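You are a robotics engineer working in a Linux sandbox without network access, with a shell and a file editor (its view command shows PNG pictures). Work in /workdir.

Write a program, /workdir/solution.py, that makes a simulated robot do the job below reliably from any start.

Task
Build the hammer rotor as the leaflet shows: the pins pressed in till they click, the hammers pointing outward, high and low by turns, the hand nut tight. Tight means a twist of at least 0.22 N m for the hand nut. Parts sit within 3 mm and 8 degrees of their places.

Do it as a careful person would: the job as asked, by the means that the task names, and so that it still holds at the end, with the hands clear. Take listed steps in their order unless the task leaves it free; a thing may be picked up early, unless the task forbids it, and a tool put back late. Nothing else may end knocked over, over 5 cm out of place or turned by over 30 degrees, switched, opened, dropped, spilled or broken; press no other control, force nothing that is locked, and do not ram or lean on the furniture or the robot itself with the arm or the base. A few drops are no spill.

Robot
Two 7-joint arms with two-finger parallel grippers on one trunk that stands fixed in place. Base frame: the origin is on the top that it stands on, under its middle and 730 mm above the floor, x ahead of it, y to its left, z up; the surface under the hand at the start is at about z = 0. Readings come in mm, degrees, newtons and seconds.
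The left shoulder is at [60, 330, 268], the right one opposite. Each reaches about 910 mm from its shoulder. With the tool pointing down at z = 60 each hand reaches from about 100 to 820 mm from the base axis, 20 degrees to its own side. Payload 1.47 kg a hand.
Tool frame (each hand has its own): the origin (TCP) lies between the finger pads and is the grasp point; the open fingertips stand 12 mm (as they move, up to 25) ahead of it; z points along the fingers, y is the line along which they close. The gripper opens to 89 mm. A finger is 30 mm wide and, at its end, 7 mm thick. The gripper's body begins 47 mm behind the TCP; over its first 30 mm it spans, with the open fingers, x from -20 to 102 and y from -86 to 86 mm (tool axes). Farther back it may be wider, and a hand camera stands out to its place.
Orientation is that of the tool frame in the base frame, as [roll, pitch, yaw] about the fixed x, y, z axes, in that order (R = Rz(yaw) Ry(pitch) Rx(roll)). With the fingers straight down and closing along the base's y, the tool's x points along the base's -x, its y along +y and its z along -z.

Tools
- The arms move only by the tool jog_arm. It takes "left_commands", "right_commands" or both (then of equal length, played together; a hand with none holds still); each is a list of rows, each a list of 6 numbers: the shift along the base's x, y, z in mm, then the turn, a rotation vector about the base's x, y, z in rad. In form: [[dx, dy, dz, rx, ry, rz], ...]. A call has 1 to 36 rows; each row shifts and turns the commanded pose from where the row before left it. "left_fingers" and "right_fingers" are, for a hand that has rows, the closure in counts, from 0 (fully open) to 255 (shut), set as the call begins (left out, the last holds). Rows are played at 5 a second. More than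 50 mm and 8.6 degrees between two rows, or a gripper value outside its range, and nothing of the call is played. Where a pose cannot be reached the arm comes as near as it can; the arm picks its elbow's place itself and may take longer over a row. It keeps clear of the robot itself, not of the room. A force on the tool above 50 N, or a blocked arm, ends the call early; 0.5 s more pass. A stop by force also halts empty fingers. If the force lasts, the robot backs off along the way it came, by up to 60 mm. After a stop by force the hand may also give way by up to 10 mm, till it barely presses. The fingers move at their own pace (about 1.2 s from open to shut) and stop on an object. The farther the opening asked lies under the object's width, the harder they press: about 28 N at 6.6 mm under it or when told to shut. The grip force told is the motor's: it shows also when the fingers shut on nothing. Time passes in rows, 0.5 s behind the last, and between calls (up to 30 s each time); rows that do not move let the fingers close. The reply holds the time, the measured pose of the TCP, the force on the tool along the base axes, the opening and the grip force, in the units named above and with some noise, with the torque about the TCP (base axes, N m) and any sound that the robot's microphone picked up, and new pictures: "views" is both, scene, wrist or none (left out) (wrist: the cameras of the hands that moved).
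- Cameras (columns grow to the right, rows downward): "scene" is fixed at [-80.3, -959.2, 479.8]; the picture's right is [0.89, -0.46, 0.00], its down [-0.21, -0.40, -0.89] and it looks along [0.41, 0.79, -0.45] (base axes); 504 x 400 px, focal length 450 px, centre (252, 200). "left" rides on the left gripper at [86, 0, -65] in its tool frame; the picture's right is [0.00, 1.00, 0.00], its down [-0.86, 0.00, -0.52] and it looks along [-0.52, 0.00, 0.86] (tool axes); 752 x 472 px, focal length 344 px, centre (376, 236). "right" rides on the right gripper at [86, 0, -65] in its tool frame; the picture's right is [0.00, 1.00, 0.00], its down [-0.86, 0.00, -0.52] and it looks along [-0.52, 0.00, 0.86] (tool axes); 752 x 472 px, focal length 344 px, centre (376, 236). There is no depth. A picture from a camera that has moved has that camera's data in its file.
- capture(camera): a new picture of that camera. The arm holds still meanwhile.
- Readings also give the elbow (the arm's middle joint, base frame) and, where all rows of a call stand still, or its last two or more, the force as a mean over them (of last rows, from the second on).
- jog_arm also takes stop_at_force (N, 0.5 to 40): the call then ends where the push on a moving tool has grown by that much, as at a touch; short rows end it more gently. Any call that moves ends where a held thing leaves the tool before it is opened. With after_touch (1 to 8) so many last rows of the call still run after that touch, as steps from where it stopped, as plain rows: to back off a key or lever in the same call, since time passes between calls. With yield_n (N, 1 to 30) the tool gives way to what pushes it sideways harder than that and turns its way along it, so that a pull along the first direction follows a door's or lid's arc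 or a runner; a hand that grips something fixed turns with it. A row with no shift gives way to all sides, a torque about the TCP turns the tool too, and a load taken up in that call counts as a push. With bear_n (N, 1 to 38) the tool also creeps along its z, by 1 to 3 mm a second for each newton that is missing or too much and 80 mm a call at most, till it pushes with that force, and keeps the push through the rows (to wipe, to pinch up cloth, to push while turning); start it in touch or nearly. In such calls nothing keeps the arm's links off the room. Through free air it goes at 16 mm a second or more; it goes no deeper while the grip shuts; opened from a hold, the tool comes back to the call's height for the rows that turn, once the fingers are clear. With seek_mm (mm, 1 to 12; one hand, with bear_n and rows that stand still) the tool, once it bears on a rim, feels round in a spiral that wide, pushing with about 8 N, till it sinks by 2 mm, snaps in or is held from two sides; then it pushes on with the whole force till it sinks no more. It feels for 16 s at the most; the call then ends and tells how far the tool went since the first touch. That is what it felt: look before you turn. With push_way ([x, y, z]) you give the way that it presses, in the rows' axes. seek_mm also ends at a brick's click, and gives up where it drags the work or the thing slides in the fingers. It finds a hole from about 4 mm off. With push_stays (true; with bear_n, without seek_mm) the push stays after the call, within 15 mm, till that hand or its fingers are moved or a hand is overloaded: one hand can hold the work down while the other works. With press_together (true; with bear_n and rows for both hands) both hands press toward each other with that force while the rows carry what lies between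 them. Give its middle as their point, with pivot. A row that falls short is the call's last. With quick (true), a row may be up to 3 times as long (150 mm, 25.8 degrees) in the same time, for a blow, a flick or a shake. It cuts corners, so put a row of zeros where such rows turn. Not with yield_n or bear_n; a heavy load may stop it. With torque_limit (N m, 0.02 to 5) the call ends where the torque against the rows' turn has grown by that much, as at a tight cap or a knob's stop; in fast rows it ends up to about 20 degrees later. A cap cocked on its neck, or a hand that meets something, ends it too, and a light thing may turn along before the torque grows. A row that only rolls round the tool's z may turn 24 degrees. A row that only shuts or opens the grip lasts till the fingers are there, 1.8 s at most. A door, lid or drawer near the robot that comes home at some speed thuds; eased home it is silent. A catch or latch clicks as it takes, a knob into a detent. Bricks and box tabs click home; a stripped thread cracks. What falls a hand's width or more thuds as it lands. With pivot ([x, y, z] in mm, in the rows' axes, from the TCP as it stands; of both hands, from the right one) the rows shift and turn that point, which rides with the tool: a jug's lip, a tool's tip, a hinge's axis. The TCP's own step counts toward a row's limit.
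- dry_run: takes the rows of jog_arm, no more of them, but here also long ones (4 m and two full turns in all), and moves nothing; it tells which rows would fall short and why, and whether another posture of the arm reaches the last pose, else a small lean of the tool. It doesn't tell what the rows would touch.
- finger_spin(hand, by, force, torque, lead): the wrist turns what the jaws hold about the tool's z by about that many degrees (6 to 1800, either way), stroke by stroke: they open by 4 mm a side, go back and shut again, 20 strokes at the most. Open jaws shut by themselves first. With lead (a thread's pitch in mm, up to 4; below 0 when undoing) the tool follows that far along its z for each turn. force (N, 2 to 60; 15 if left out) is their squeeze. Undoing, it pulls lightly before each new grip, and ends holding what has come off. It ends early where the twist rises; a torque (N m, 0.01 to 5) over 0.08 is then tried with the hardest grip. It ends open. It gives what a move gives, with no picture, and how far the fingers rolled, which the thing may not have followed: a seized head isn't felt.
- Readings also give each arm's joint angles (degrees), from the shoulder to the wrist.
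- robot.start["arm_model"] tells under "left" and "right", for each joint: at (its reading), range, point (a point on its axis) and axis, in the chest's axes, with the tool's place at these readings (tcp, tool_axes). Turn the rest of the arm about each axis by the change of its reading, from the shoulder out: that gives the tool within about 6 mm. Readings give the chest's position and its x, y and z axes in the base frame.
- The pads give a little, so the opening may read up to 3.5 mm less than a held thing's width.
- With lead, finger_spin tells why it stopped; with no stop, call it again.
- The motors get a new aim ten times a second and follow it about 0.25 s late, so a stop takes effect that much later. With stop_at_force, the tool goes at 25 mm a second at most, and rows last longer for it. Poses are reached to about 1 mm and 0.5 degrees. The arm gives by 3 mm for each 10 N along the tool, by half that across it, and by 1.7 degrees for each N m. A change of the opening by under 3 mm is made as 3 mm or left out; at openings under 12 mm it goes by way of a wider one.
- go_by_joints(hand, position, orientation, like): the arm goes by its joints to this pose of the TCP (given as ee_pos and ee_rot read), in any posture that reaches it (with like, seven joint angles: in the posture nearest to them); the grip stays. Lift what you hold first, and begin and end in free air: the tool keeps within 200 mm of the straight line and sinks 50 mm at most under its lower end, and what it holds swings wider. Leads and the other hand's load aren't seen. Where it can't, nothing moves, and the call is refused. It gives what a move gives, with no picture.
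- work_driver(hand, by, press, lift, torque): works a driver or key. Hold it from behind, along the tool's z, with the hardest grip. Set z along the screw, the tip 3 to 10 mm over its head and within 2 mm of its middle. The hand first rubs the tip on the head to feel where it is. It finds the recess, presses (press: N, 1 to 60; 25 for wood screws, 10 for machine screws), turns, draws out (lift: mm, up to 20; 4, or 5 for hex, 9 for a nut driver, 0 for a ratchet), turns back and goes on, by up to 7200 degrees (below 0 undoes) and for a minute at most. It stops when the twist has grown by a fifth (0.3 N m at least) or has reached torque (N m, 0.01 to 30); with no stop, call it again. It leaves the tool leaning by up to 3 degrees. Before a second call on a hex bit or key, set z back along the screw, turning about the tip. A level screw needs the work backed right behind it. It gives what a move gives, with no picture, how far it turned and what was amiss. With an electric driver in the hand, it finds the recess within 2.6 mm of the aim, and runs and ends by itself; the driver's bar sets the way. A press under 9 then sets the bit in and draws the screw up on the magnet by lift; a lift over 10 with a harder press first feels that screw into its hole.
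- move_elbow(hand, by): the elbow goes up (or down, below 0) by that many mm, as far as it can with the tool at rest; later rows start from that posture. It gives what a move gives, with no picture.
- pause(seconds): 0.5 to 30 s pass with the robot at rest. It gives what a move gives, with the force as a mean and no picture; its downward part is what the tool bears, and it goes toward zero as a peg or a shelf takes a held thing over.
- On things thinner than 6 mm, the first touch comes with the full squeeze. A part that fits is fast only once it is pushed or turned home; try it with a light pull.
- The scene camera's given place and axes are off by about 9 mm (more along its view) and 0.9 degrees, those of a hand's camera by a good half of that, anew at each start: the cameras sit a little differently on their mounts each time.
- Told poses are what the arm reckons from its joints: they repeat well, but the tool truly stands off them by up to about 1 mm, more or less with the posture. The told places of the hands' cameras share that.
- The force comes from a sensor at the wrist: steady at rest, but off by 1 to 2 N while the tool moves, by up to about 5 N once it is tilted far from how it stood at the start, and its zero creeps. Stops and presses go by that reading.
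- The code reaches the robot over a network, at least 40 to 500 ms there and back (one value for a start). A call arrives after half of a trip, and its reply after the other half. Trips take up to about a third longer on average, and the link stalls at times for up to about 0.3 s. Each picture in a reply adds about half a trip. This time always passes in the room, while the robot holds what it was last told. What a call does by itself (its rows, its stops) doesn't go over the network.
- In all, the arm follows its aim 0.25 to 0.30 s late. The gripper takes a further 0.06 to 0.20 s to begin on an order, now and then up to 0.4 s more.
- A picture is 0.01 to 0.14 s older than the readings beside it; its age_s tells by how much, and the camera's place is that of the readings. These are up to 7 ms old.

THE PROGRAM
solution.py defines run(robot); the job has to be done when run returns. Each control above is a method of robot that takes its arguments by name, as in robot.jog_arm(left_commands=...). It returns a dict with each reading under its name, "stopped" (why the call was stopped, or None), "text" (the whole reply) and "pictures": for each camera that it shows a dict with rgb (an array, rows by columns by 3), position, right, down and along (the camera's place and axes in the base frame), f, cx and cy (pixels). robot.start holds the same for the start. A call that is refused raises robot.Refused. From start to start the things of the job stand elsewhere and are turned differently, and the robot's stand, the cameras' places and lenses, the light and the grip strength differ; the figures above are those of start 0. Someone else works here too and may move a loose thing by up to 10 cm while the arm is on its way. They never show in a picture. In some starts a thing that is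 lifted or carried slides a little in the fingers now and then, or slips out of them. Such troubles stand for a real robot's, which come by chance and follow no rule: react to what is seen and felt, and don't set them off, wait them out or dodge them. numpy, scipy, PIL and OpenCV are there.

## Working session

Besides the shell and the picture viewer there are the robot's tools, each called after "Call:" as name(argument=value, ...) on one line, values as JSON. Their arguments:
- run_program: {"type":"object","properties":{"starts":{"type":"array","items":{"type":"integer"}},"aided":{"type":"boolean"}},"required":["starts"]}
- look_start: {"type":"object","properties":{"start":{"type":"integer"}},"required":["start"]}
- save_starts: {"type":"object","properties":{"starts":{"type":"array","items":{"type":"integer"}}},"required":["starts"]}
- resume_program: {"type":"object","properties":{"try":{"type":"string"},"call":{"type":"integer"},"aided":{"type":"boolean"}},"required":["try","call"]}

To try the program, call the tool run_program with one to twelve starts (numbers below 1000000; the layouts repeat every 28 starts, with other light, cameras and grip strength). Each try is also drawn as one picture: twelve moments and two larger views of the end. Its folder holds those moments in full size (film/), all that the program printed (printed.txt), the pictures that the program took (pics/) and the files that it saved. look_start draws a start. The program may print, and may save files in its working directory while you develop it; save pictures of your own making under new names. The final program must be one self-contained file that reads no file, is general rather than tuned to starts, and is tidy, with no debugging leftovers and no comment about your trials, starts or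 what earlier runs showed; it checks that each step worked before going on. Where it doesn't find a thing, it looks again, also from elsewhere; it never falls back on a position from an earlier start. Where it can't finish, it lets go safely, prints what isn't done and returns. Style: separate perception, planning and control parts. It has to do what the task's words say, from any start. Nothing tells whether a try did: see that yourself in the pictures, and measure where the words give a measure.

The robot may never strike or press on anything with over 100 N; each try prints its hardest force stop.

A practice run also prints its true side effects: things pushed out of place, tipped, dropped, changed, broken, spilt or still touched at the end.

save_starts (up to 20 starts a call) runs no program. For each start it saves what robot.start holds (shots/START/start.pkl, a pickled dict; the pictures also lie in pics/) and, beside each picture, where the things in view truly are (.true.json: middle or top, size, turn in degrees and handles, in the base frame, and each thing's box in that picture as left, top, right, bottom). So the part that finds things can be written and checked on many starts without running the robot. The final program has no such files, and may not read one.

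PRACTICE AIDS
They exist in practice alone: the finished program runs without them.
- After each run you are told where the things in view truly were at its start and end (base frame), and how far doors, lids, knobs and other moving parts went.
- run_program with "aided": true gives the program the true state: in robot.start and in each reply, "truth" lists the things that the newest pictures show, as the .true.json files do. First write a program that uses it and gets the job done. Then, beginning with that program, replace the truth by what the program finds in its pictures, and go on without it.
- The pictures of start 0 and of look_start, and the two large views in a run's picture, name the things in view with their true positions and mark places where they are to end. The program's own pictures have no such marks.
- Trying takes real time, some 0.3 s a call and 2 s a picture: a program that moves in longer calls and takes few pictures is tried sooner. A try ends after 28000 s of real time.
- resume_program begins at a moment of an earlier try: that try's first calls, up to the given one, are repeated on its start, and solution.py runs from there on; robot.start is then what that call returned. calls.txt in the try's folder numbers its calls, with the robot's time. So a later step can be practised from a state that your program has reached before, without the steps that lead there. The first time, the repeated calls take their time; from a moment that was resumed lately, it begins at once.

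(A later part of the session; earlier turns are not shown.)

```bash
cd /workdir && cat src/25_find.py
```

```text
FLAT = freedom((4, 4, 0), (0, 0, 5))
FREE = freedom((4, 4, 4), (15, 15, 15))


def correlate(image, kernel):
    return cv2.filter2D(image.astype(np.float32), -1, kernel.astype(np.float32), borderType=cv2.BORDER_CONSTANT)


class Survey:
    """Several views, laid over each other on a rectangle of the table."""

    def __init__(self, views, low, high):
        self.views, self.low, self.high = views, np.array(low, float), np.array(high, float)
        self.free = [view.free_of_fingers().astype(np.float32) for view in views]
        self.edge_maps = {}

    def cells(self, step, z):
        x, y = np.meshgrid(*(np.arange(a, b, step) for a, b in zip(self.low, self.high)), indexing="ij")
        return np.stack([x, y, np.full_like(x, z)], -1)

    def layers(self, step, z, image_of):
        """Yields each view with its image as seen from above at height z, and where that is valid."""
        rows, columns = self.cells(step, z).shape[:2]
        for view, free in zip(self.views, self.free):
            camera = view.camera
            lens = np.array([[view.focal, 0, view.centre[0]], [0, view.focal, view.centre[1]], [0, 0, 1]])
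            warp = lens @ camera.R.T @ np.column_stack([(0, step, 0), (step, 0, 0), (*self.low, z) - camera.p])
            image, valid = (cv2.warpPerspective(source, warp, (columns, rows), flags=cv2.INTER_LINEAR | cv2.WARP_INVERSE_MAP)
                            for source in (image_of(view), free))
            ahead = np.add.outer(warp[2, 1] * np.arange(rows), warp[2, 0] * np.arange(columns)) + warp[2, 2] > 0
            yield view, image, cv2.erode(((valid > 0.99) & ahead).astype(np.uint8), np.ones((3, 3))) > 0

    @cached_property
    def colour_layers(self):
        return np.stack([np.where(valid[..., None], image, np.nan)
                         for _, image, valid in self.layers(2, BOARD_TOP, lambda view: view.colours)])

    @cached_property
    def colours(self):
        """The median colour of each 2 mm cell; NaN where no view shows it."""
        count = np.isfinite(self.colour_layers).sum(0, keepdims=True)
        ranked = np.sort(self.colour_layers, 0)
        return sum(np.take_along_axis(ranked, np.maximum(rank, 0), 0)[0] for rank in ((count - 1) // 2, count // 2)) / 2

    @staticmethod
    def is_table(colours):
        return (np.abs(colours[..., 1]) < 0.09) & (np.abs(colours[..., 2]) < 0.06) & (colours[..., 0] > -0.9)

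    def is_bare(self, point, radius):
        """Whether nothing but table top shows round that point."""
        near = np.linalg.norm(self.cells(2, 0)[..., :2] - point[:2], axis=-1) < radius
        return self.is_table(self.colours)[near].sum() > 0.97 * math.pi * radius ** 2 / 4

    @cached_property
    def table_outline(self):
        table = cv2.morphologyEx(self.is_table(self.colours).astype(np.uint8), cv2.MORPH_OPEN, np.ones((9, 9)))
        return cv2.convexHull((self.low + 2 * np.argwhere(table | (not table.any()))).astype(np.float32))

    def is_on_table(self, point):
        return cv2.pointPolygonTest(self.table_outline, (float(point[0]), float(point[1])), True) > -60

    def edge_map(self, z):
        """Mean edge direction of the views at height z, in 1.25 mm cells."""
        if z not in self.edge_maps:
            total = count = 0
            for view, image, valid in self.layers(1.25, z, lambda view: view.tones):
                total = total + edge_directions(image, view.grain)[0] * valid[..., None]
                count = count + valid
            self.edge_maps[z] = total / (count + 0.5)[..., None]
        return self.edge_maps[z]

    def peaks(self, scores, step, count, apart):
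        """Yields (score, layer, position) of the highest peaks in a stack of score maps."""
        best, layer = scores.max(0), scores.argmax(0)
        for _ in range(count):
            cell = np.unravel_index(best.argmax(), best.shape)
            yield best[cell], layer[cell], self.low + step * np.array(cell)
            cv2.circle(best, (int(cell[1]), int(cell[0])), int(apart / step), -1.0, -1)

    def outline_peaks(self, shape, rest, yaws, count):
        """Poses at which the edges that the shape shows from above are found best."""
        local, tangents = shape.edges(rest.into(rest.p + 1e5 * UP))
        heights = rest.out(local)[:, 2]
        z = round(float(np.sort(heights)[len(heights) // 2]))
        keep, half = np.abs(heights - z) < 2, int(shape.extent / 1.25) + 2
        scores = []
        for yaw in yaws:
            R = about_z(yaw) @ rest.R
            cells = tuple(((local[keep] @ R.T)[:, :2] / 1.25 + half).round().astype(int).T)
            tx, ty, _ = (tangents[keep] @ R.T).T
            kernels = np.zeros((2, 2 * half + 1, 2 * half + 1))
            np.add.at(kernels[0], cells, (tx * tx - ty * ty) / len(tx))
            np.add.at(kernels[1], cells, -2 * tx * ty / len(tx))
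            scores.append(sum(correlate(self.edge_map(z)[..., k], kernels[k]) for k in (0, 1)))
        return [Pose(np.array([*place, rest.p[2]]), about_z(yaws[layer]) @ rest.R)
                for score, layer, place in self.peaks(np.stack(scores), 1.25, count, 20) if score > 0.2]

    def colour_spots(self, shape):
        """Middles of the patches that have the colour of a brass or black spacer or of the red nut."""
        light, warm, green = cv2.split(np.nan_to_num(self.colours))
        if shape is LONG:
            around = cv2.medianBlur(np.clip(160 + 50 * light, 0, 255).astype(np.uint8), 31) / 50 - 3.2
            likeness = np.clip((around - light - 0.25) / 0.9, 0, 1) * (warm < 0.08)
        else:
            likeness = np.clip((warm - 0.1) / 0.3, 0, 1) * ((green < -0.2) if shape is NUT else (green > -0.15))
        likeness = cv2.GaussianBlur(likeness.astype(np.float32), (0, 0), shape.solids[0].radius / 3)
        likeness *= likeness >= cv2.dilate(likeness, np.ones((5, 5)))
        return [place for score, _, place in self.peaks(likeness[None], 2, 60, 14) if score > 0.15]

    def best_rectangle(self, regions, yaws, count, apart):
        """Poses at which each (mask, x0, x1, y0, y1) of the regions is filled best by its mask."""
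        half = int(max(math.hypot(max(map(abs, r[1:3])), max(map(abs, r[3:]))) for r in regions) / 4) + 1
        ticks = 4.0 * np.arange(-half, half + 1)
        cells = np.stack([*np.meshgrid(ticks, ticks, indexing="ij"), np.zeros((len(ticks),) * 2)], -1)
        scores = []
        for yaw in yaws:
            x, y, _ = np.moveaxis(cells @ about_z(yaw), -1, 0)
            score = 1
            for mask, x0, x1, y0, y1 in regions:
                kernel = (x >= x0) & (x <= x1) & (y >= y0) & (y <= y1)
                score = score * correlate(mask[::2, ::2], kernel / kernel.sum())
            scores.append(score)
        return [(score, upright(*place, 0, yaws[layer]))
                for score, layer, place in self.peaks(np.stack(scores), 4, count, apart)]

    def views_of(self, point, blockers=(), most=5):
        """The nearest views in which the point is in plain sight."""
        seeing = []
        for view, free in zip(self.views, self.free):
            pixel, eye = view.project(point), view.camera.p
            if (view.inside(pixel, 12) and free[int(pixel[1]), int(pixel[0])]
                    and not any(thing.hides([point], eye)[0] for thing in blockers if thing.shape is LEAFLET)):
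                seeing.append(view)
        return sorted(seeing, key=lambda view: length(view.camera.p - point))[:most]


def find_hub(views):
    """Rough pose of the bare hub from single views, so that the cameras need not be calibrated; or None."""
    sightings = []
    for view in views:
        middle = view.on_level(view.centre, 0)[:2]
        for spot in Survey([view], middle - 400, middle + 400).outline_peaks(FLANGE, upright(0, 0, 0), [0], 2):
            _, pose = max((slide([view], HUB, spot @ upright(0, 0, 0, yaw), grid(3, 1)) for yaw in range(0, 90, 3)),
                          key=lambda tried: tried[0])
            hub = hub_in_view(view, pose, 10)
            spindle = judge([view], SPINDLE, hub.pose)
            if hub.points > 200 and hub.quality > 0.45 and spindle.points > 50 and spindle.quality > 0.3:
                sightings.append((hub.quality * spindle.quality, hub.pose)); DBG.append((hub.pose.p.round(), round(hub.quality,2), round(spindle.quality,2)))
    if not sightings:
        return None
    _, best = max(sightings, key=lambda sighting: sighting[0])
    return upright(*best.p[:2], 0, best.yaw)


def find_boards(survey):
    """The two grey boards with their sockets, rails and pedestal."""
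    unseen = 0.4 * np.isnan(survey.colours[..., 0])
    grey, table = (survey.colours[..., 1] < -0.18) + unseen, survey.is_table(survey.colours) + unseen
    x, y = BOARD.solids[0].high[:2]
    regions = [(grey, -x, x, -y, y)] * 2 + [(table, x, x + 16, -y, y), (table, -x - 16, -x, -y, y),
                                            (table, -x, x, y, y + 16), (table, -x, x, -y - 16, -y)]
    things = []
    for score, pose in survey.best_rectangle(regions, range(0, 180, 3), 2, 200):
        if score < 0.08:
            continue
        views = survey.views_of(pose.p, most=6)
        pose = refine(views, BOARD, pose, FLAT, reaches=(7, 4, 2.5, 1.5)).pose
        shape, pose = max(itertools.product((SOCKETS, RAILS), (pose, pose @ upright(0, 0, 0, 180))),
                          key=lambda choice: judge(views, *choice).quality)
        things += [Thing(BOARD, pose), Thing(shape, pose)] + [Thing(PEDESTAL, pose)] * (shape is RAILS)
    return things


def find_leaflet(survey):
    """The leaflet's stand: a straight foot with table before it and at both its ends."""
    shows_table = survey.is_table(survey.colour_layers)
    table = shows_table.any(0)
    paper = (survey.colours[..., 1] < -0.08) & ~table
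    w = LEAFLET_WIDTH / 2
    regions = [(paper, 4, 40, -w, -w / 3), (paper, 4, 40, -w / 3, w / 3), (paper, 4, 40, w / 3, w),
               (table, -20, 4, -w, w), (table, 4, 40, w, w + 28), (table, 4, 40, -w - 28, -w)]
    (score, foot), = survey.best_rectangle(regions, range(0, 360, 3), 1, 1)
    if score < 0.15:
        return []
    face = Pose(foot.p, foot.R @ about_y(-LEAFLET_SLOPE))
    return [Thing(LEAFLET, refine(survey.views, SHEET, face, FLAT, reaches=(8, 4, 2)).pose)]


def support_height(point, fixtures):
    """Height of the table or board under a point."""
    on_board = any(thing.distance(np.array([point[0], point[1], 4.0])) < 0 for thing in fixtures if thing.shape is BOARD)
    return BOARD_TOP * on_board


def resting_poses(shape, place, fixtures):
    """The ways in which a round part may rest about there: on end, on its side, leaning on a board's edge."""
    ring = np.array([*place, 0]) + 20 * circle(1, 24)[0]
    heights = np.array([support_height(point, fixtures) for point in ring])
    for z in set(heights):
        yield upright(*place, z - shape.bottom)
        for yaw in range(0, 360 if shape is NUT else 180, 15):
            yield Pose(np.array([*place, z + shape.solids[0].radius]), about_z(yaw) @ about_y(90))
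    if len(set(heights)) > 1:
        downhill = heading((heights.mean() - heights) @ ring)
        for tilt, z in {SHORT: ((26, 9.3), (38, 10)), LONG: ((-72, 15),), NUT: ((18, 13),)}[shape]:
            yield Pose(np.array([*place, z]), about_z(downhill) @ about_y(tilt))


def settle(views, shape, pose, blockers):
    """Fits a part freely, and sets it level on its support if it stands so."""
    fit = refine(views, shape, pose, FREE, blockers, (3, 2, 1.5))
    foot = fit.pose.p[2] + shape.bottom
    support = min((0.0, BOARD_TOP, RAIL_TOP), key=lambda z: abs(z - foot))
    if fit.pose.tilt < 14 and abs(support - foot) < 3:
        flat = refine(views, shape, upright(*fit.pose.p[:2], support - shape.bottom, fit.pose.yaw),
                      FLAT, blockers, (2, 1.5))
        if flat.quality > fit.quality - 0.05:
            return flat
    return fit


def first_guesses(survey, shape, fixtures, thorough):
    """Yields groups of poses; each group holds the ways in which one part may lie at one place."""
    if shape in (SHORT, LONG, NUT):
        for place in survey.colour_spots(shape):
            yield list(resting_poses(shape, place, fixtures))
        return
    if shape is PIN:
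        for rack in (thing for thing in fixtures if thing.shape is SOCKETS):
            yield from ([rack.pose @ upright(x, y, BOARD_TOP - PIN.bottom)] for x, y in SOCKET_PLACES)
    usual = {DISC: [BOARD_TOP], HAMMER: [RAIL_TOP], WASHER: [RAIL_TOP], PIN: []}[shape]
    yaws = {DISC: range(0, 90, 5), HAMMER: range(0, 180, 5), WASHER: [0], PIN: range(0, 180, 4)}[shape]
    for z in {0.0, BOARD_TOP, *usual} if thorough else usual:
        rest = Pose((z + 5) * UP, about_y(90)) if shape is PIN else upright(0, 0, z - shape.bottom)
        yield from ([pose] for pose in survey.outline_peaks(shape, rest, yaws, PART_COUNTS[shape] + 3))


def overlaps(thing, others):
    """Whether the thing would stick deep in one of the others."""
    points = np.vstack([thing.surface(), thing.pose.p])
    return any(other.distance(points).min() < -3.0 or thing.distance(other.pose.p) < -1.0
               for other in others if not (thing.shape is PIN and other.shape is SOCKETS))


def find_parts(survey, shape, fixtures, others, wanted, thorough=False):
    """Up to so many parts of one shape that the survey shows, apart from the things already known."""
    blockers, fits = fixtures + others, []
    for poses in first_guesses(survey, shape, fixtures, thorough):
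        views = survey.views_of(poses[0].p, fixtures)
        if len(views) < 2 or not survey.is_on_table(poses[0].p) or any(
                other.distance(poses[0].p + 5 * UP) < 0 for other in blockers if other.shape is not SOCKETS):
            continue
        shifts = grid(10 if len(poses) > 1 else 3, 1.25)
        tried = sorted((slide(views, shape, pose, shifts) for pose in poses), key=lambda result: -result[0])
        fits += [settle(views, shape, pose, blockers) for score, pose in tried[:3] if score > 0.2]
    found = []
    for fit in sorted(fits, key=lambda fit: -fit.quality * fit.points / (fit.points + 20)):
        part = Thing(shape, fit.pose); part.q = fit.quality
        if len(found) < wanted and fit.quality > 0.3 and fit.points > 50 and not overlaps(part, blockers + found):
            found.append(part)
    return found
```

```bash
cd /workdir && cat src/30_planning.py
```

```text
# ======================================================================================
# Planning: what stands where, the order of work, reach, grasps and routes
# ======================================================================================

PIN_FOOT = 6.0


@dataclass(eq=False)
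class Seat:
    """A place on the rotor for one part, in the hub's frame."""
    shape: Shape
    pose: Pose
    label: str


def leaflet_steps():
    """The seats of each step of the leaflet; hammers lie high and low by turns."""
    def on_pin(k, shape, foot, label, outward=0.0):
        x, y, _ = (PIN_CIRCLE + outward) * level(90 * k)
        return Seat(shape, upright(x, y, foot - shape.bottom, 90 * k), f"{label} {k + 1}")

    steps = [[], [], [], []]
    for k in range(4):
        lower, upper = (SHORT, LONG) if k % 2 else (LONG, SHORT)
        shelf = FLANGE_TOP + 2 * lower.top
        steps[0].append(on_pin(k, PIN, PIN_FOOT, "pin"))
        steps[1].append(on_pin(k, lower, FLANGE_TOP, "lower spacer"))
        steps[2].append(on_pin(k, HAMMER, shelf, "hammer", HAMMER_HOLE))
        steps[3].append(on_pin(k, upper, shelf + 2 * HAMMER.top, "upper spacer"))
    foot = BOSS_TOP
    for shape in (DISC, WASHER, NUT):
        steps.append([Seat(shape, upright(0, 0, foot - shape.bottom), shape.name)])
        foot += 2 * shape.top
    return [sorted(step, key=lambda seat: seat.pose.p[2]) for step in steps]


class World:
    """What is known to stand on the table."""

    def __init__(self, shoulders):
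        self.fixtures = [Thing(TRUNK, upright(0, 0, 0))] + [Thing(ARM_FOOT, upright(x, y, 0)) for x, y, _ in shoulders]
        self.parts = []
        self.rotor = None
        self.survey = None

    def things(self, but=()):
        return [thing for thing in (*self.fixtures, *self.parts, self.rotor) if thing and thing not in but]

    def floors(self):
        return [thing for thing in self.fixtures if thing.shape in (BOARD, RAILS, PEDESTAL)]

    def obstacles(self, but=()):
        return self.things([*but, *self.floors()])

    def loose(self, shape):
        return [part for part in self.parts if part.shape is shape]

    def floor_gap(self, thing):
        return min(thing.surface()[:, 2].min(), gap(thing, self.floors()))

    def add_to_rotor(self, shape, pose):
        self.rotor.shape = Group("rotor", [*self.rotor.shape.members, Thing(shape, pose)])


class Kinematics:
    """Model of one arm, for postures with the elbow up."""

    def __init__(self, model, chest):
        self.zero, self.limits = np.radians(model["at"]), np.array(model["range"], float)
        self.points, self.axes = chest.out(model["point"]), np.array([unit(chest.R @ axis) for axis in model["axis"]])
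        self.tool = chest @ Pose(np.array(model["tcp"]), np.array(model["tool_axes"]).T)
        self.shoulder = self.points[0]

    def chain(self, angles):
        """The tool's pose and each joint's place and axis at joint angles in rad."""
        link, points, axes = upright(0, 0, 0), [], []
        for point, axis, angle in zip(self.points, self.axes, angles - self.zero):
            points.append(link.out(point))
            axes.append(link.R @ axis)
            R = turn(axis * angle)
            link = link @ Pose(point - R @ point, R)
        return link @ self.tool, np.array(points), np.array(axes)

    def bearing(self, point):
        return heading(point - self.shoulder)

    def radius(self, point):
        return length((point - self.shoulder)[:2])

    def solve(self, tool):
        """Joint angles for a tool pose, and whether they reach it."""
        side, bearing = np.sign(self.axes[0, 2]), self.bearing(tool.out([0, 0, -240]))
        angles = np.radians([side * bearing, -5, 0, 120, 0, 65, side * wrap(bearing - tool.yaw)])
        for _ in range(25):
            pose, points, axes = self.chain(angles)
            miss = np.concatenate([(tool.p - pose.p) / 300, cv2.Rodrigues(tool.R @ pose.R.T)[0].ravel()])
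            if np.abs(miss).max() < 2e-3:
                break
            slopes = np.vstack([np.cross(axes, pose.p - points).T / 300, axes.T]) * [1, 1, 0, 1, 1, 1, 1]
            step = slopes.T @ np.linalg.solve(slopes @ slopes.T + 1e-3 * np.eye(6), miss)
            angles += step * min(1.0, 0.5 / np.abs(step).max())
        angles = np.degrees(angles)
        angles[6] = wrap(angles[6])
        return angles, np.abs(miss).max() < 2e-3

    def posture(self, tool, fixtures=()):
        """Joint angles for a tool pose, or None if they come near a limit or the forearm near a fixture."""
        angles, reached = self.solve(tool)
        margins = np.array([10, 5, 0, 2, 10, 10, 14])
        if (not reached or angles[3] < 33 or abs(angles[4]) > 100 or angles[5] < 12
                or np.any(angles < self.limits[:, 0] + margins) or np.any(angles > self.limits[:, 1] - margins)):
            return None
        points = self.chain(np.radians(angles))[1]
        links = np.vstack([np.linspace(points[3], points[4], 8), tool.out([[0, 0, -250], [0, 0, -200]])])
        clear = [links[:, 2].min()] + [thing.distance(links).min() for thing in fixtures if thing.shape is LEAFLET]
        return angles if min(clear) > 85 else None

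    def roll_between(self, start, goal):
        """Swing of the tool's axis, and the roll about it that keeps the last joint off its ends."""
        lean = swing(start.R[:, 2], goal.R[:, 2])
        roll = heading(((turn(lean) @ start.R).T @ goal.R)[:, 0])
        change = self.solve(goal)[0] - self.solve(start)[0]
        wanted = np.sign(self.axes[6] @ self.tool.R[:, 2]) * (change[6] - change[0])
        return lean, wanted + wrap(roll - wanted)


def line(start, goal, step=40.0):
    """Poses on the straight way from start to goal, one for each row."""
    twist = np.concatenate([goal.p - start.p, rotvec_of(goal.R @ start.R.T)])
    count = max(1, math.ceil(length(twist[:3]) / step), math.ceil(length(twist[3:]) / 0.1))
    return [start.twisted(twist * k / count) for k in range(1, count + 1)]


def sweep(kinematics, start, goal, round_shoulder):
    """Poses from start to goal, straight or on an arc round the shoulder, rolling the way the wrist allows."""
    lean, roll = kinematics.roll_between(start, goal)
    ends = np.array([[kinematics.radius(pose.p), kinematics.bearing(pose.p), pose.p[2]] for pose in (start, goal)])
    way = length(goal.p - start.p) + round_shoulder * 0.3 * ends[:, 0].max() * math.radians(np.ptp(ends[:, 1]))
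    count = max(1, math.ceil(way / 42), math.ceil(math.hypot(roll, math.degrees(length(lean))) / 8.2))
    poses = []
    for share in np.arange(1, count + 1) / count:
        radius, bearing, z = ends[0] + share * (ends[1] - ends[0])
        place = (np.append((kinematics.shoulder + radius * level(bearing))[:2], z) if round_shoulder
                 else start.p + share * (goal.p - start.p))
        poses.append(Pose(place, turn(lean * share) @ start.R @ about_z(roll * share)))
    return poses


def hand_shape(opening, load=None):
    gripper = gripper_shape(round(opening))
    return Group("hand", [Thing(gripper, upright(0, 0, 0)), load]) if load else gripper


def overhead(hand, tool):
    """The height of the TCP at which the hand and its load pass over every loose thing, wherever it stands."""
    return SHAFT_TOP + 14 - (hand.surface @ tool.R[2]).min()


def route(world, kinematics, start, goal, hand):
    """A free way for a hand shape: up as far as needed, across, and down. None if there is none."""
    things = world.things()
    room = min(12.0, *(gap(Thing(hand, pose), things) - 1 for pose in (start, goal)))
    low = max(overhead(hand, pose) for pose in (start, goal))
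    for height, round_shoulder in itertools.product([low] + [z for z in (210, 270, 330, 380) if z > low], (False, True)):
        first, last = (pose.at_height(max(pose.p[2], height)) for pose in (start, goal))
        across = sweep(kinematics, first, last, round_shoulder)
        poses = (line(start, first) if height > start.p[2] + 1 else []) + across
        poses += line(last, goal, 25)
        fine = (pose for a, b in zip([start] + poses, poses) for pose in line(a, b, 22))
        if (all(gap(Thing(hand, pose), things, 15) >= room for pose in fine)
                and all(kinematics.posture(pose, world.fixtures) is not None for pose in across[::-2])):
            return poses
    return None


def side_up(shape, pose):
    """The same resting pose with the part's z upward, where both its faces are alike."""
    flip = pose.R[2, 2] < 0 and shape not in (DISC, NUT)
    return Pose(pose.p, pose.R @ about_x(180)) if flip else pose


# Width of each part between the pads, and how far below its top the fingertips reach.
GRIPS = {PIN: (10, 28), LONG: (19.5, 17), SHORT: (19.5, 8), HAMMER: (22, 6.5),
         DISC: (35.5, 12), WASHER: (34, 4), NUT: (40, 11)}
FLOOR_ROOM = 1.2
HOVER = 70.0


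@dataclass(eq=False)
class Grasp:
    """A tool pose on a part; inhand is the part's pose in the tool frame."""
    tool: Pose
    inhand: Pose
    width: float
    cost: float = 0.0
    opening: float = 0.0

    @property
    def hover(self):
        return self.tool @ upright(0, 0, -HOVER)


def straight_grasps(part):
    """Grasps from the part's upper face, from which it can go straight onto the rotor."""
    shape, pose = part.shape, side_up(part.shape, part.pose)
    if pose.R[2, 2] < math.cos(math.radians(50)):
        return
    width, depth = GRIPS[shape]
    if shape is HAMMER:
        choices = [(pose @ upright(0, 0, 0, end), -9, lean, yaw)
                   for end in (0, 180) for lean in (0, 13, 24) for yaw in (0, 180)]
    elif pose.tilt > 12:
        uphill = pose @ upright(0, 0, 0, heading(pose.R[2]))
        choices = [(uphill, shift, 0, yaw) for shift in (0, 4, 7) for yaw in (0, 180)]
    else:
        choices = [(pose, 0, 0, yaw) for yaw in range(0, 360, 15)]
    for (frame, shift, lean, yaw), lift in itertools.product(choices, (0, 1.3)):
        tips = Pose(np.array([shift, 0, shape.top - depth + lift]), about_y(lean) @ about_z(yaw) @ FINGERS_DOWN)
        tool = frame @ tips @ upright(0, 0, -fingertip(width))
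        yield Grasp(tool, tool.inverse() @ frame, width, 3 * lift + lean / 3)


def closing_lines(shape, pose):
    """Yields the level lines along which a part can be pinched: direction, width and points of contact."""
    axis, solid = pose.R[:, 2], shape.solids[0]
    if shape is HAMMER:
        for k in range(3):
            if abs(pose.R[2, k]) < 0.3:
                spans = [[0] if j == k else np.linspace(-1, 1, 7) * min(solid.high[j], 8) for j in range(3)]
                yield from ((side * pose.R[:, k], 2 * solid.high[k], list(itertools.product(*spans))) for side in (1, -1))
        return
    spine = np.linspace(solid.z0, solid.z1, 15)[:, None] * UP
    if pose.tilt < 5:
        yield from ((level(yaw), GRIPS[shape][0], spine) for yaw in range(0, 360, 15))
        return
    yield from ((side * unit(np.cross(axis, UP)), GRIPS[shape][0], spine) for side in (1, -1))
    if pose.tilt > 80:
        yield from ((side * level(heading(axis)), 2 * shape.top, circle(0.7 * solid.radius, 16)[0]) for side in (1, -1))


def leaning_grasps(world, part):
    """Grasps with the tool leaning about the line of closing, as deep as the floor allows."""
    shape, pose = part.shape, side_up(part.shape, part.pose)
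    floors = [thing for thing in world.floors() if thing.distance(pose.p) < 70]
    for closing, width, contacts in closing_lines(shape, pose):
        contacts, tip = pose.out(contacts), fingertip(width)
        sideways = unit(np.cross(closing, UP))
        plumb = np.column_stack([-sideways, closing, np.cross(closing, sideways)])
        tips = np.array(list(itertools.product(np.linspace(-PAD_HALF_WIDTH, PAD_HALF_WIDTH, 13),
                                               np.array([-1, 1]) * (width / 2 + 5), [tip, tip - 6])))
        for lean, shift in itertools.product(range(-50, 51, 5), (-22, 0, 22) if shape is PIN else range(-12, 13, 3)):
            R = plumb @ about_y(lean)
            tool = Pose(contacts.mean(0) + shift * sideways - tip * R[:, 2], R)
            sinks = np.arange(8, -12, -0.5) if shape is not DISC else np.array([5.5 - 15.5 * abs(R[2, 0])])
            trials = tool.out(tips) - sinks[:, None, None] * UP
            room = np.min([trials[..., 2]] + [floor.distance(trials) for floor in floors], axis=(0, 2))
            tool = tool.raised(-sinks[np.argmax(room > FLOOR_ROOM)])
            x, _, z = tool.into(contacts).T
            held = np.clip(np.minimum(PAD_HALF_WIDTH - np.abs(x), tip - z) / 3, 0, 1).mean() * (2.5 if shape is PIN else 1)
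            if held > 0.3 and room.max() > FLOOR_ROOM:
                yield Grasp(tool, tool.inverse() @ pose, width, 25 * (1 - min(held, 0.8)) + (lean / 20) ** 2)


def fit_fingers(world, part, grasp):
    """The grasp with the opening that leaves most room, and dearer if that is little; None if too little."""
    if world.floor_gap(Thing(hand_shape(grasp.width), grasp.tool)) < FLOOR_ROOM - 0.5:
        return None
    obstacles, options = world.obstacles([part]), []
    for play in (8.0, 4.0):
        hand = hand_shape(min(grasp.width + 2 * play, WIDEST))
        room = min(gap(Thing(hand, grasp.tool @ upright(0, 0, -back)), obstacles, 12) for back in (0, 25, HOVER))
        options.append((min(room, 1.5 * play), play))
        if room > 6:
            break
    room, play = max(options)
    return replace(grasp, cost=grasp.cost + 12 - room, opening=min(grasp.width + 2 * play, WIDEST)) if room > 2 else None


def with_room(world, part, options):
    """Yields the (cost, hand, grasp, ...) options that the fingers fit, cheapest first, without their cost."""
    fitted = []
    for cost, hand, grasp, *rest in sorted(options, key=lambda option: option[0]) + [(math.inf, None, None)]:
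        fitted.sort(key=lambda option: option[0])
        while fitted and fitted[0][0] <= cost:
            yield fitted.pop(0)[1:]
        if grasp and (roomy := fit_fingers(world, part, grasp)):
            fitted.append((cost + roomy.cost - grasp.cost, hand, roomy, *rest))


def entry_height(seat):
    """How far above its seat a part first meets the rotor."""
    tip = {PIN: FLANGE_TOP, DISC: SHAFT_TOP, WASHER: SHAFT_TOP, NUT: SHAFT_TOP}.get(seat.shape, PIN_FOOT + 2 * PIN.top)
    return tip - (seat.pose.p[2] + seat.shape.bottom)


def tool_at_seat(world, seat, spin, inhand):
    return world.rotor.pose @ seat.pose @ upright(0, 0, 0, spin) @ inhand.inverse()


def over_seat(tool, seat):
    """The tool pose from which the seat is looked at, with the part above the top of the rotor."""
    return tool.raised(SHAFT_TOP + 16 - (seat.pose.p[2] + seat.shape.bottom))


def choose_spin(world, kinematics, seat, inhand, wrist):
    """The turn of a held part about its axis that suits the hand best at the seat; None if none does."""
    hand, options = hand_shape(GRIPS[seat.shape][0] + 10), []
    for spin in range(0, 360, {HAMMER: 360, DISC: 90}.get(seat.shape, 10)):
        tool = tool_at_seat(world, seat, spin, inhand)
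        if (angles := kinematics.posture(tool, world.fixtures)) is not None:
            outward = world.rotor.pose.R @ (seat.pose.p * [1, 1, 0]) / PIN_CIRCLE
            cost = abs(angles[6] - wrist) / 100 + max(abs(angles[6]) - 125, 0) / 8 - 2 * outward @ tool.R[:, 0]
            options.append((cost, spin, tool))
    best = (math.inf, None)
    for cost, spin, tool in sorted(options, key=lambda option: option[0]):
        if cost >= best[0]:
            break
        room = gap(Thing(hand, tool.raised(3)), world.obstacles(), 4)
        cost += 4 - room
        if room > 2 and cost < best[0] and kinematics.posture(over_seat(tool, seat), world.fixtures) is not None:
            best = (cost, spin)
    return best[1]


def reachable(world, kinematics, grasp):
    """Joint angles at the grasp if the arm can also come in and lift off; else None."""
    angles = kinematics.posture(grasp.tool, world.fixtures)
    ways = (grasp.hover, grasp.tool.raised(40))
    if angles is None or any(kinematics.posture(pose, world.fixtures) is None for pose in ways):
        return None
    return angles


def plan_fetch(world, hands, part, seat):
    """Yields (hand, grasp), best first, with which the part can be taken straight to its seat."""
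    options = []
    for hand, grasp in itertools.product(hands, straight_grasps(part)):
        if (angles := hand.kinematics.posture(grasp.tool, world.fixtures)) is not None:
            reach = max(hand.kinematics.radius(thing.pose.p) for thing in (part, world.rotor))
            strain = abs(angles[6]) / 90 + max(abs(angles[6]) - 110, 0) / 5 + max(reach - 500, 0) / 15 + 3 * hand.parked
            options.append((grasp.cost + strain, hand, grasp, angles[6]))
    refused = dict.fromkeys(hands, 0)
    for hand, grasp, wrist in with_room(world, part, options):
        if refused[hand] < 6 and reachable(world, hand.kinematics, grasp) is not None:
            if choose_spin(world, hand.kinematics, seat, grasp.inhand, wrist) is not None:
                yield hand, grasp
            else:
                refused[hand] += 1


# How far from upright a part may be let go and still come to rest on its face.
TIPPING = {SHORT: 40, HAMMER: 25, WASHER: 40, NUT: 30, DISC: 5, LONG: 0, PIN: 0}


def best_release(shape, inhand, width):
    """How to set a held part down: cost, the tool's lean, the part's height, and whether it ends upright."""
    fingers, options = finger_shape(width).surface, []
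    exact = math.degrees(math.atan2(inhand.R[0, 2], -inhand.R[2, 2]))
    for lean in (*range(-55, 56, 5), wrap(exact, 180)):
        R = FINGERS_DOWN @ about_y(lean)
        pose = side_up(shape, Pose(np.zeros(3), R @ inhand.R))
        stands = pose.R[2, 2] > 0 and pose.tilt < TIPPING[shape] + 1.5
        if abs(lean) <= 56 and (stands or pose.tilt > 86):
            foot = -pose.out(shape.surface)[:, 2].min()
            fall = max(0.0, 0.8 - ((fingers - inhand.p) @ R[2]).min() - foot)
            if fall < (3.0 if TIPPING[shape] or not stands else 0.8):
                options.append((2 * fall + pose.tilt / 10 * stands + (lean / 25) ** 2, lean, foot + fall, stands))
    return min(options, key=lambda option: option[0] + 100 * (not option[3]), default=None)


def free_spots(world, kinematics, shape, near, but=()):
    """Places with room to set a part down and to take it up again, the handiest first."""
    if shape is PIN:
        for rack in (thing for thing in world.fixtures if thing.shape is SOCKETS):
            for point in rack.pose.out([(x, y, BOARD_TOP) for x, y in SOCKET_PLACES]):
                if all(part.distance(point + 20 * UP) > 8 for part in world.parts if part not in but):
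                    yield point
        return
    points = np.append(kinematics.shoulder[:2], 0) + grid(560, 20)
    points = points[(points[:, 0] > 190) & (np.linalg.norm(points[:, :2] - kinematics.shoulder[:2], axis=1) > 270)]
    room = np.full(len(points), 90.0)
    for thing in world.things(but):
        if thing.shape is BOARD:
            beyond = (np.abs(thing.pose.into(points)[:, :2]) - BOARD.solids[0].high[:2]).max(1)
            points[beyond < 0, 2] = BOARD_TOP
            room = np.minimum(room, np.abs(beyond) + 15)
        else:
            room = np.minimum(room, thing.distance(points * [1, 1, 0] + 14 * UP) - 40 * (thing is world.rotor))
    cost = np.linalg.norm(points - near, axis=1) + 0.5 * np.linalg.norm(points - world.rotor.pose.p, axis=1) - 6 * room
    taken = []
    for k in np.argsort(cost):
        point = points[k]
        if (room[k] > shape.extent + 28 and all(length(point - other) > 45 for other in taken)
                and (point[2] > 0 or world.survey.is_bare(point, shape.extent + 15))):
            taken.append(point)
            yield point


def plan_set_down(world, kinematics, load, width, start, but=()):
    """Yields tool poses at which a held part rests on a free spot."""
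    if not (release := best_release(load.shape, load.pose, width)):
        return
    _, lean, height, stands = release
    hand, wrist = hand_shape(width + 16), kinematics.solve(start)[0][6]
    spots = free_spots(world, kinematics, load.shape if stands or load.shape is not PIN else HAMMER, start.p, but)
    for spot in itertools.islice(spots, 8):
        options = []
        for yaw in range(0, 360, 15):
            R = about_z(yaw) @ FINGERS_DOWN @ about_y(lean)
            tool = Pose(spot + height * UP - R @ load.pose.p, R)
            if (angles := kinematics.posture(tool, world.fixtures)) is not None:
                options.append((abs(angles[4]) / 20 + abs(angles[5] - 80) / 25 + abs(angles[6] - wrist) / 90
                                + max(abs(angles[6]) - 120, 0) / 10, tool))
        for _, tool in sorted(options, key=lambda option: option[0]):
            ways = (tool, tool.raised(40), tool @ upright(0, 0, -40))
            if (all(gap(Thing(hand, pose), world.obstacles(but), 10) > 6 for pose in ways)
                    and reachable(world, kinematics, Grasp(tool, load.pose, width)) is not None):
                yield tool


def plan_restage(world, hands, part):
    """Yields (hand, grasp), best first, with which the part can be set down better than it lies."""
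    options = []
    for grasp in leaning_grasps(world, part):
        if release := best_release(part.shape, grasp.inhand, grasp.width):
            for hand in hands:
                outward = level(hand.kinematics.bearing(part.pose.p))
                wrist = hand.kinematics.radius(grasp.tool.out([0, 0, -247]))
                strain = 6 * abs(np.cross(outward, grasp.tool.R[:, 2])[2]) + ((wrist - 450) / 150) ** 2
                if 170 < wrist < 725:
                    options.append((grasp.cost + release[0] + 100 * (not release[3]) + strain, hand, grasp))
    for _, hand, grasp in sorted(options, key=lambda option: option[0]):
        if reachable(world, hand.kinematics, grasp) is not None and (grasp := fit_fingers(world, part, grasp)):
            load = Thing(part.shape, grasp.inhand)
            if next(plan_set_down(world, hand.kinematics, load, grasp.width, grasp.tool, [part]), None):
                yield hand, grasp


def plan_views(world, kinematics, point, distance, count, slant=30, skew=0):
    """Up to count tool poses from which the hand camera sees a point, from sides as different as can be."""
    options, hand = [], hand_shape(WIDEST)
    for bearing in range(0, 360, 20):
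        for extra, lean in ((0, 0), (0, 20), (15, 0), (20, -25)):
            camera = point + distance * about_z(bearing) @ about_y(slant + extra) @ UP
            R = about_z(bearing + 180 + skew) @ about_y(lean) @ FINGERS_DOWN
            tool = Pose(camera - R @ HAND_CAMERA, R)
            angles = kinematics.posture(tool, world.fixtures)
            if (angles is not None and abs(angles[6]) < 150 and gap(Thing(hand, tool), world.things(), 25) > 22
                    and not any(thing.hides([point + 10 * UP], camera)[0] for thing in world.fixtures)):
                options.append((bearing, angles[6], extra + abs(lean), tool))
                break
    chosen = []
    while options and len(chosen) < count:
        best = max(options, key=lambda option: min([abs(wrap(option[0] - other[0])) for other in chosen] + [110])
                   - option[2] - abs(option[1]) / 10)
        chosen.append(best)
        options.remove(best)
    return [option[3] for option in sorted(chosen, key=lambda option: option[1])]


def survey_poses(kinematics):
    """Tool poses, high above everything, from which one hand sees its half of the table."""
    side = np.sign(kinematics.shoulder[1])
    for x, y, yaw, lean in ((330, 590, 180, 22), (500, 520, 180, 22), (330, 330, 180, 22), (500, 260, 180, 22),
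                            (640, 190, 180 + 60 * side, 0), (590, 130, 180 + 90 * side, 22),
                            (490, 60, 180, 22), (290, 90, 180, 22)):
        R = about_z(yaw) @ about_y(lean) @ FINGERS_DOWN
        yield Pose(np.array([x, side * y, 440.0]) - R @ HAND_CAMERA, R)


def rest_pose(kinematics):
    bearing = 55 * np.sign(kinematics.shoulder[1])
    return Pose(kinematics.shoulder + 330 * level(bearing), about_z(bearing + 180) @ FINGERS_DOWN).at_height(370)
```

```bash
cd /workdir && cat src/40_control.py src/50_job.py; cat dbg.py mk.py e4.py e5.py lg
```

```text
# ======================================================================================
# Control: moving one hand, gripping, feeling and looking
# ======================================================================================

class Mishap(Exception):
    """A step did not go as meant; it may be tried again."""


class Hand:
    """One arm with its gripper and camera. aim is the commanded pose, pose the measured one."""

    def __init__(self, robot, side):
        self.robot, self.side = robot, side
        chest = Pose(np.array(robot.start["chest position"]), np.array(robot.start["chest axes"]).T)
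        self.kinematics = Kinematics(robot.start["arm_model"][side], chest)
        self.mount = Mount()
        self.load = None
        self.parked = False
        self.read(robot.start)
        self.aim = self.pose

    def read(self, reply):
        self.reply = reply
        self.pose = Pose(np.array(reply[f"{self.side}_ee_pos"], float),
                         Rotation.from_euler("xyz", reply[f"{self.side}_ee_rot"], degrees=True).as_matrix())
        self.angles = np.array(reply[f"{self.side}_joint angles"])
        self.elbow = np.array(reply[f"{self.side}_elbow"])
        self.force = np.array(reply[f"{self.side}_force"])
        self.torque = np.array(reply[f"{self.side}_torque"])
        self.opening = reply[f"{self.side}_grip_width"]
        self.stopped = reply["stopped"]

    def heard(self, sound):
        return sound in self.reply["text"].lower()

    def rows(self, poses):
        return [[*map(float, b.p - a.p), *map(float, rotvec_of(b.R @ a.R.T))] for a, b in zip([self.aim] + poses, poses)]

    def play(self, poses, opening=None, **options):
        """Moves through the poses, one a row; returns whether it got to their end without a stop."""
        if opening is not None:
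            options[f"{self.side}_fingers"] = round(255 * (1 - min(max(opening / WIDEST, 0), 1)))
        self.parked = False
        for first in range(0, len(poses), 36):
            batch = poses[first:first + 36]
            way = unit(batch[-1].p - self.aim.p)
            self.read(self.robot.jog_arm(**{f"{self.side}_commands": self.rows(batch)}, **options))
            self.aim = batch[-1]
            if self.stopped:
                self.aim = self.aim.shifted(way * (way @ (self.pose.p - self.aim.p)))
            self.follow_reading(trust=1.0 if "bear_n" in options else 0.0 if self.stopped else 0.2)
            if self.stopped:
                return False
        return True

    def follow_reading(self, trust):
        """Draws the reckoned aim toward the measured pose, wholly where the arm fell short of it."""
        miss = np.concatenate([self.pose.p - self.aim.p, rotvec_of(self.pose.R @ self.aim.R.T)])
        short = length(miss[:3]) > 3 or length(miss[3:]) > 0.03
        self.aim = self.aim.twisted(miss * (1.0 if short else trust))

    def can_play(self, poses):
        """Asks the robot whether the arm can follow the poses."""
        sparse = poses[::-max(3, len(poses) // 30 + 1)][::-1]
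        return "fall short" not in self.robot.dry_run(**{f"{self.side}_commands": self.rows(sparse)})["text"]

    def move(self, goal, step=25.0, **options):
        return self.play(line(self.aim, goal, step), **options)

    def feel_to(self, goal, force, speed=20.0):
        """Moves until the push has grown by that force; returns whether it touched something."""
        return not self.move(goal, max(speed / 5, length(goal.p - self.aim.p) / 35), stop_at_force=force)

    def set_opening(self, opening):
        fingers = round(255 * (1 - min(max(opening / WIDEST, 0), 1)))
        self.read(self.robot.jog_arm(**{f"{self.side}_commands": [[0.0] * 6], f"{self.side}_fingers": fingers}))

    def look(self):
        self.read(self.robot.jog_arm(**{f"{self.side}_commands": [[0.0] * 6]}, views="wrist"))
        return View(self.reply["pictures"][self.side], self.mount, self.pose, self.opening)

    def wait(self, seconds=0.5):
        self.read(self.robot.pause(seconds=seconds))

    def spin(self, **options):
        self.read(self.robot.finger_spin(hand=self.side, **options))
        self.aim = self.pose

    def go_by_joints(self, goal):
        """Goes to a pose in free air, and into the posture that the plans assume."""
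        self.read(self.robot.go_by_joints(
            hand=self.side, position=goal.p.tolist(), like=self.kinematics.solve(goal)[0].tolist(),
            orientation=Rotation.from_matrix(goal.R).as_euler("xyz", degrees=True).tolist()))
        self.aim = goal
        self.follow_reading(0.3)


class Crew:
    """Both hands. One works at a time, on planned routes, while the other rests out of its way."""

    def __init__(self, robot):
        self.hands = [Hand(robot, side) for side in ("right", "left")]
        self.world = World([hand.kinematics.shoulder for hand in self.hands])

    def unwind(self, hand):
        """Lifts the hand over everything and brings its arm into the resting posture."""
        rest = rest_pose(hand.kinematics)
        hand.move(hand.aim.at_height(rest.p[2]))
        hand.go_by_joints(rest)
        hand.parked = True

    def playable_route(self, hand, goal, opening):
        shape = hand_shape(hand.opening if opening is None else opening, hand.load)
        poses = route(self.world, hand.kinematics, hand.aim, goal, shape)
        return poses if poses and hand.can_play(poses) else None

    def travel(self, hand, goal, opening=None):
        poses = self.playable_route(hand, goal, opening)
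        if not hand.parked and not hand.load and (poses is None or hand.elbow[2] < 300):
            self.unwind(hand)
            poses = self.playable_route(hand, goal, opening)
        if poses is None:
            raise Mishap(f"the {hand.side} arm has no way to {goal.p.round()}")
        if not hand.play(poses, opening) or length(hand.pose.p - goal.p) > 5:
            raise Mishap(f"the {hand.side} arm stopped on its way: {hand.stopped}")

    def park(self, hand):
        if not hand.parked:
            self.travel(hand, rest_pose(hand.kinematics))
            hand.parked = True

    def go(self, hand, goal, opening=None):
        for other in self.hands:
            if other is not hand:
                self.park(other)
        self.travel(hand, goal, opening)

    def look_from(self, hand, poses, opening=None):
        """Yields a view from each of the poses that the arm can get to."""
        for pose in poses:
            with suppress(Mishap):
                self.go(hand, pose, opening)
                yield hand.look()


# ======================================================================================
# The job
# ======================================================================================

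TABLE = ((0, -800), (960, 800))
SAFE_HEIGHT = 340.0


class Job:
    def __init__(self, robot):
        self.crew = Crew(robot)
        self.hands, self.world = self.crew.hands, self.crew.world
        self.done = []

    def survey(self):
        return [view for hand in self.hands for view in self.crew.look_from(hand, survey_poses(hand.kinematics), 0)]

    def get_bearings(self):
        world = self.world
        for hand in self.hands:
            self.crew.unwind(hand)
        views = self.survey()
        rough = Survey(views, *TABLE)
        hub = find_hub(rough)
        world.rotor = Thing(Group("rotor", [Thing(HUB, upright(0, 0, 0))]), hub)
        body = list(world.fixtures)
        world.fixtures = body + find_leaflet(rough)
        for hand in self.hands[::-1]:
            hub = world.rotor.pose
            poses = [pose for distance, count, skew in ((360, 2, 25), (240, 3, -25))
                     for pose in plan_views(world, hand.kinematics, hub.p + 40 * UP, distance, count, skew=skew)]
            shots = list(self.crew.look_from(hand, poses, 0))
            world.rotor.pose = calibrate(shots, hub)
            print(hand.side, len(poses), len(shots), hand.mount.error.p, world.rotor.pose.p, world.rotor.pose.yaw,
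                  [round(judge([v], HUB, world.rotor.pose).quality, 2) for v in shots])
        world.survey = Survey(views, *TABLE)
        world.fixtures = body + find_boards(world.survey) + find_leaflet(world.survey)
        for shape, count in PART_COUNTS.items():
            world.parts += find_parts(world.survey, shape, world.fixtures, world.parts + [world.rotor], count)
        for part in world.parts:
            print(part.shape.name, part.pose.p.round(1), round(part.pose.tilt), round(part.q, 2))


def run(robot):
    Job(robot).get_bearings()


# ---- development harness ----
import pickle, time, base64, traceback, re
np.set_printoptions(precision=2, suppress=True, linewidth=200)
_SHAPES = {v.name: v for v in list(globals().values()) if isinstance(v, Shape)}
_LOG = open('log.txt', 'w')
_print = print
def log(*a):
    _print(*a, file=_LOG, flush=True)
def print(*a):
    log('##', *a); _print(*a)

class Logged:
    def __init__(self, robot):
        self._r, self.start, self.Refused, self.n = robot, robot.start, robot.Refused, 0
    def __getattr__(self, name):
        f = getattr(self._r, name)
        def call(**kw):
            r = f(**kw); self.n += 1
            side = kw.get('hand') or ('left' if 'left_commands' in kw else 'right' if 'right_commands' in kw else self.__dict__.get('last', 'left'))
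            self.last = side
            args = {k: (len(v) if 'commands' in k else v) for k, v in kw.items() if k not in ('like', 'position', 'orientation')}
            if name == 'dry_run':
                if 'fall short' in r['text']: log(self.n, name, args, r['text'][:400])
            else:
                extra = [l for l in r['text'].split('\n') if not re.match(r'(time|left_|right_|chest|left joints|right joints)', l)]
                log(self.n, 't%.0f cpu%.0f' % (r.get('time', -1), time.process_time()), name, args, r.get(side + '_ee_pos'), r.get(side + '_ee_rot'), 'F', r.get(side + '_force'), 'T', r.get(side + '_torque'),
                    'w', r.get(side + '_grip_width'), r.get(side + '_finger_force'), 'q', np.round(r.get(side + '_joint angles')).astype(int).tolist(), 'ez%d' % r[side + '_elbow'][2], 'STOP' if r['stopped'] else '', '|', ' '.join(extra).replace("; the commanded pose now lies on the row's line, as far along as the tool got", '').replace('the force on the tool changed by as much as was asked', 'asked force')[:500])
            return r
        return call

def dump(job):
    w = job.world
    t = lambda x: (x.shape.name, x.pose.p.tolist(), x.pose.R.tolist())
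    return dict(fixtures=[t(x) for x in w.fixtures], parts=[t(x) for x in w.parts], rotor=t(w.rotor) if w.rotor else None,
                members=[t(x) for x in w.rotor.shape.members] if w.rotor else [], done=list(job.done),
                hands={h.side: (h.mount.error.p.tolist(), h.mount.error.R.tolist(), h.mount.known, h.parked, t(h.load) if h.load else None) for h in job.hands})

class _Bare:
    def is_bare(self, p, r): return 150 < p[0] < 620

def restore(job, d):
    w = job.world
    P = lambda p, R: Pose(np.array(p), np.array(R))
    t = lambda x: Thing(_SHAPES[x[0]], P(*x[1:]))
    w.fixtures, w.parts = [t(x) for x in d['fixtures']], [t(x) for x in d['parts']]
    w.rotor = Thing(Group('rotor', [t(x) for x in d['members']]), P(*d['rotor'][1:])) if d['rotor'] else None
    w.survey = _Bare()
    job.done[:] = d['done']
    for h in job.hands:
        p, R, k, parked, load = d['hands'][h.side]
        h.mount.error, h.mount.known, h.parked, h.load = P(p, R), k, parked, t(load) if load else None

_REC = []
def mark(job, tag=''):
    _REC.append(dict(n=job.hands[0].robot.n, tag=tag, state=dump(job)))
    log('== mark', job.hands[0].robot.n, tag)

def run(robot):
    robot = Logged(robot)
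    job = Job(robot)
    init = View.__init__
    def recording(self, picture, mount, tool, opening):
        init(self, picture, mount, tool, opening)
        _REC.append(dict(n=robot.n, tag='view', side=[h.side for h in job.hands if h.mount is mount][0], pic={k: v for k, v in picture.items() if k != 'rgb'},
                         tool=(tool.p, tool.R), opening=opening, state=dump(job)))
    View.__init__ = recording
    try:
        if STATE: restore(job, STATE)
        main(job)
    except Exception:
        print(traceback.format_exc())
    mark(job, 'end')
    pickle.dump(dict(rec=_REC, start={k: v for k, v in robot.start.items() if k != 'pictures'}), open('rec.pkl', 'wb'))
"""mk.py final | mk.py exp.py [run_folder call]  -> solution.py"""
import sys,glob,pickle
s=''.join(open(f).read() for f in sorted(glob.glob('/workdir/src/*.py')))
if sys.argv[1]!='final':
    st=None
    if len(sys.argv)>2:
        R=pickle.load(open(glob.glob(f'/workdir/runs/{sys.argv[2]}*')[0]+'/rec.pkl','rb'))
        r=[r for r in R['rec'] if r['n']<=int(sys.argv[3]) and r['tag']!='view'][-1]; st=r['state']; print('state',r['n'],r['tag'])
        s=s.replace('robot.start["arm_model"]','ARM_MODEL')+'\nARM_MODEL = %r\n'%(R['start'].get('arm_model') or st['arm'],)
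    s+=open('/workdir/dbg.py').read()+'\nSTATE = %r\n'%(st,)+open(sys.argv[1]).read()
open('/workdir/solution.py','w').write(s); compile(s,'s','exec')
def fetch(job,seat):
    w=job.world
    for part in sorted(w.loose(seat.shape),key=lambda p:p.pose.tilt+length(p.pose.p-w.rotor.pose.p)/100):
        pl=next(plan_fetch(w,job.hands,part,seat),None)
        if pl: break
    hand,grasp=pl; S=seat.shape
    job.crew.go(hand,grasp.hover,grasp.opening)
    v=hand.look(); f=refine([v],S,part.pose,FLAT,w.things([part]),(6,3,1.5)); print(seat.label,hand.side,'hover',f.pose.p-part.pose.p,round(f.quality,2),f.points)
    tool=f.pose@part.pose.inverse()@grasp.tool; part.pose=f.pose
    if hand.feel_to(tool,6): print('TOUCH')
    hand.set_opening(0)
    ih=hand.pose.inverse()@tool@grasp.inhand; log('inhand',ih.p,grasp.inhand.p)
    w.parts.remove(part); hand.load=Thing(S,Pose(ih.p*[1,0,1],grasp.inhand.R))
    hand.move(hand.aim.raised(30),8)
    spin=choose_spin(w,hand.kinematics,seat,hand.load.pose,hand.angles[6])
    T=lambda: tool_at_seat(w,seat,spin,hand.load.pose)
    job.crew.go(hand,over_seat(T(),seat))
    v=hand.look()
    f=refine([v],S,hand.pose@hand.load.pose,freedom((2,1,2),(2,5,2),hand.pose.R),[w.rotor]); print('  held',hand.pose.into(f.pose.p)-hand.load.pose.p,np.degrees(rotvec_of(hand.pose.R.T@f.pose.R@hand.load.pose.R.T)),round(f.quality,2),f.points)
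    f=refine([v],w.rotor.shape,w.rotor.pose,FLAT,[Thing(S,f.pose)]); print('  rotor',f.pose.p-w.rotor.pose.p,round(f.pose.yaw-w.rotor.pose.yaw,2),round(f.quality,2),f.points); w.rotor.pose=f.pose
    mark(job,'over '+seat.label)
    t=T(); log('target',t.p,entry_height(seat))
    hand.feel_to(t.raised(entry_height(seat)+5),6,25)
    hand.feel_to(t.raised(-4),7,12)
    if S is PIN: hand.feel_to(t.raised(-15),16,6)
    print('  rest',hand.pose.p-t.p,hand.heard('snap'))
    if S is NUT: mark(job,'nut on'); return
    hand.set_opening(GRIPS[S][0]+10); hand.load=None; hand.move(over_seat(t,seat).at_height(140) if t.p[2]<110 else t.raised(30)); v=hand.look()
    placed=Thing(S,w.rotor.pose@seat.pose)
    f=refine([v],w.rotor.shape,w.rotor.pose,FLAT,[placed]); w.rotor.pose=f.pose
    f=refine([v],S,w.rotor.pose@seat.pose,freedom((1,3,2),(3,3,8),w.rotor.pose.R@seat.pose.R),[w.rotor],(6,3,1.5)); d=(w.rotor.pose@seat.pose).inverse()@f.pose; print('  placed',d.p,np.degrees(rotvec_of(d.R)),round(f.quality,2),f.points)
    w.add_to_rotor(S,seat.pose); job.done.append(seat.label); mark(job,'done '+seat.label)
def main(job):
    if not STATE: job.get_bearings(); mark(job,'bearings')
    for step in leaflet_steps():
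        for seat in step:
            if seat.label not in job.done: fetch(job,seat)
def main(job):
    hand=job.hands[0]; J=lambda rows,**kw: hand.read(hand.robot.jog_arm(right_commands=rows,**kw)); Z=[[0]*6]
    def tr():
        hand.look(); print([(t['name'][-4:],t['centre'],t['yaw'],t['tilt']) for t in hand.reply['truth'] if t['name'] in('hand nut','rotor hub')])
    for o in (49,33,27,21,15,9):
        hand.set_opening(o); hand.wait()
        if hand.reply['right_finger_force']>62: break
    print('opening',o)
    for F in (0,10,16,22):
        kw=dict(bear_n=F) if F else {}
        J(Z*7,**kw)
        for k in range(3): J([[0,0,0,0,0,-0.025]]*2+Z*2,**kw)
        tr()
        if hand.pose.p[2]<112: break
    # undo: breakaway torque
    for k in range(4): J([[0,0,0,0,0,0.02]]*2+Z*2,bear_n=22)
    tr()
#!/bin/bash
# lg [run-prefix] : compact log of a run (default newest)
d=$(ls -d /workdir/runs/${1}* | tail -1)
sed -E "s/ cpu[0-9]+//; s/'(left|right)_commands': /\1 /; s/'(left|right)_fingers': /f/; s/jog_arm //; s/ q \[[^]]*\]//; s/'//g; s/, / /g" $d/log.txt
```

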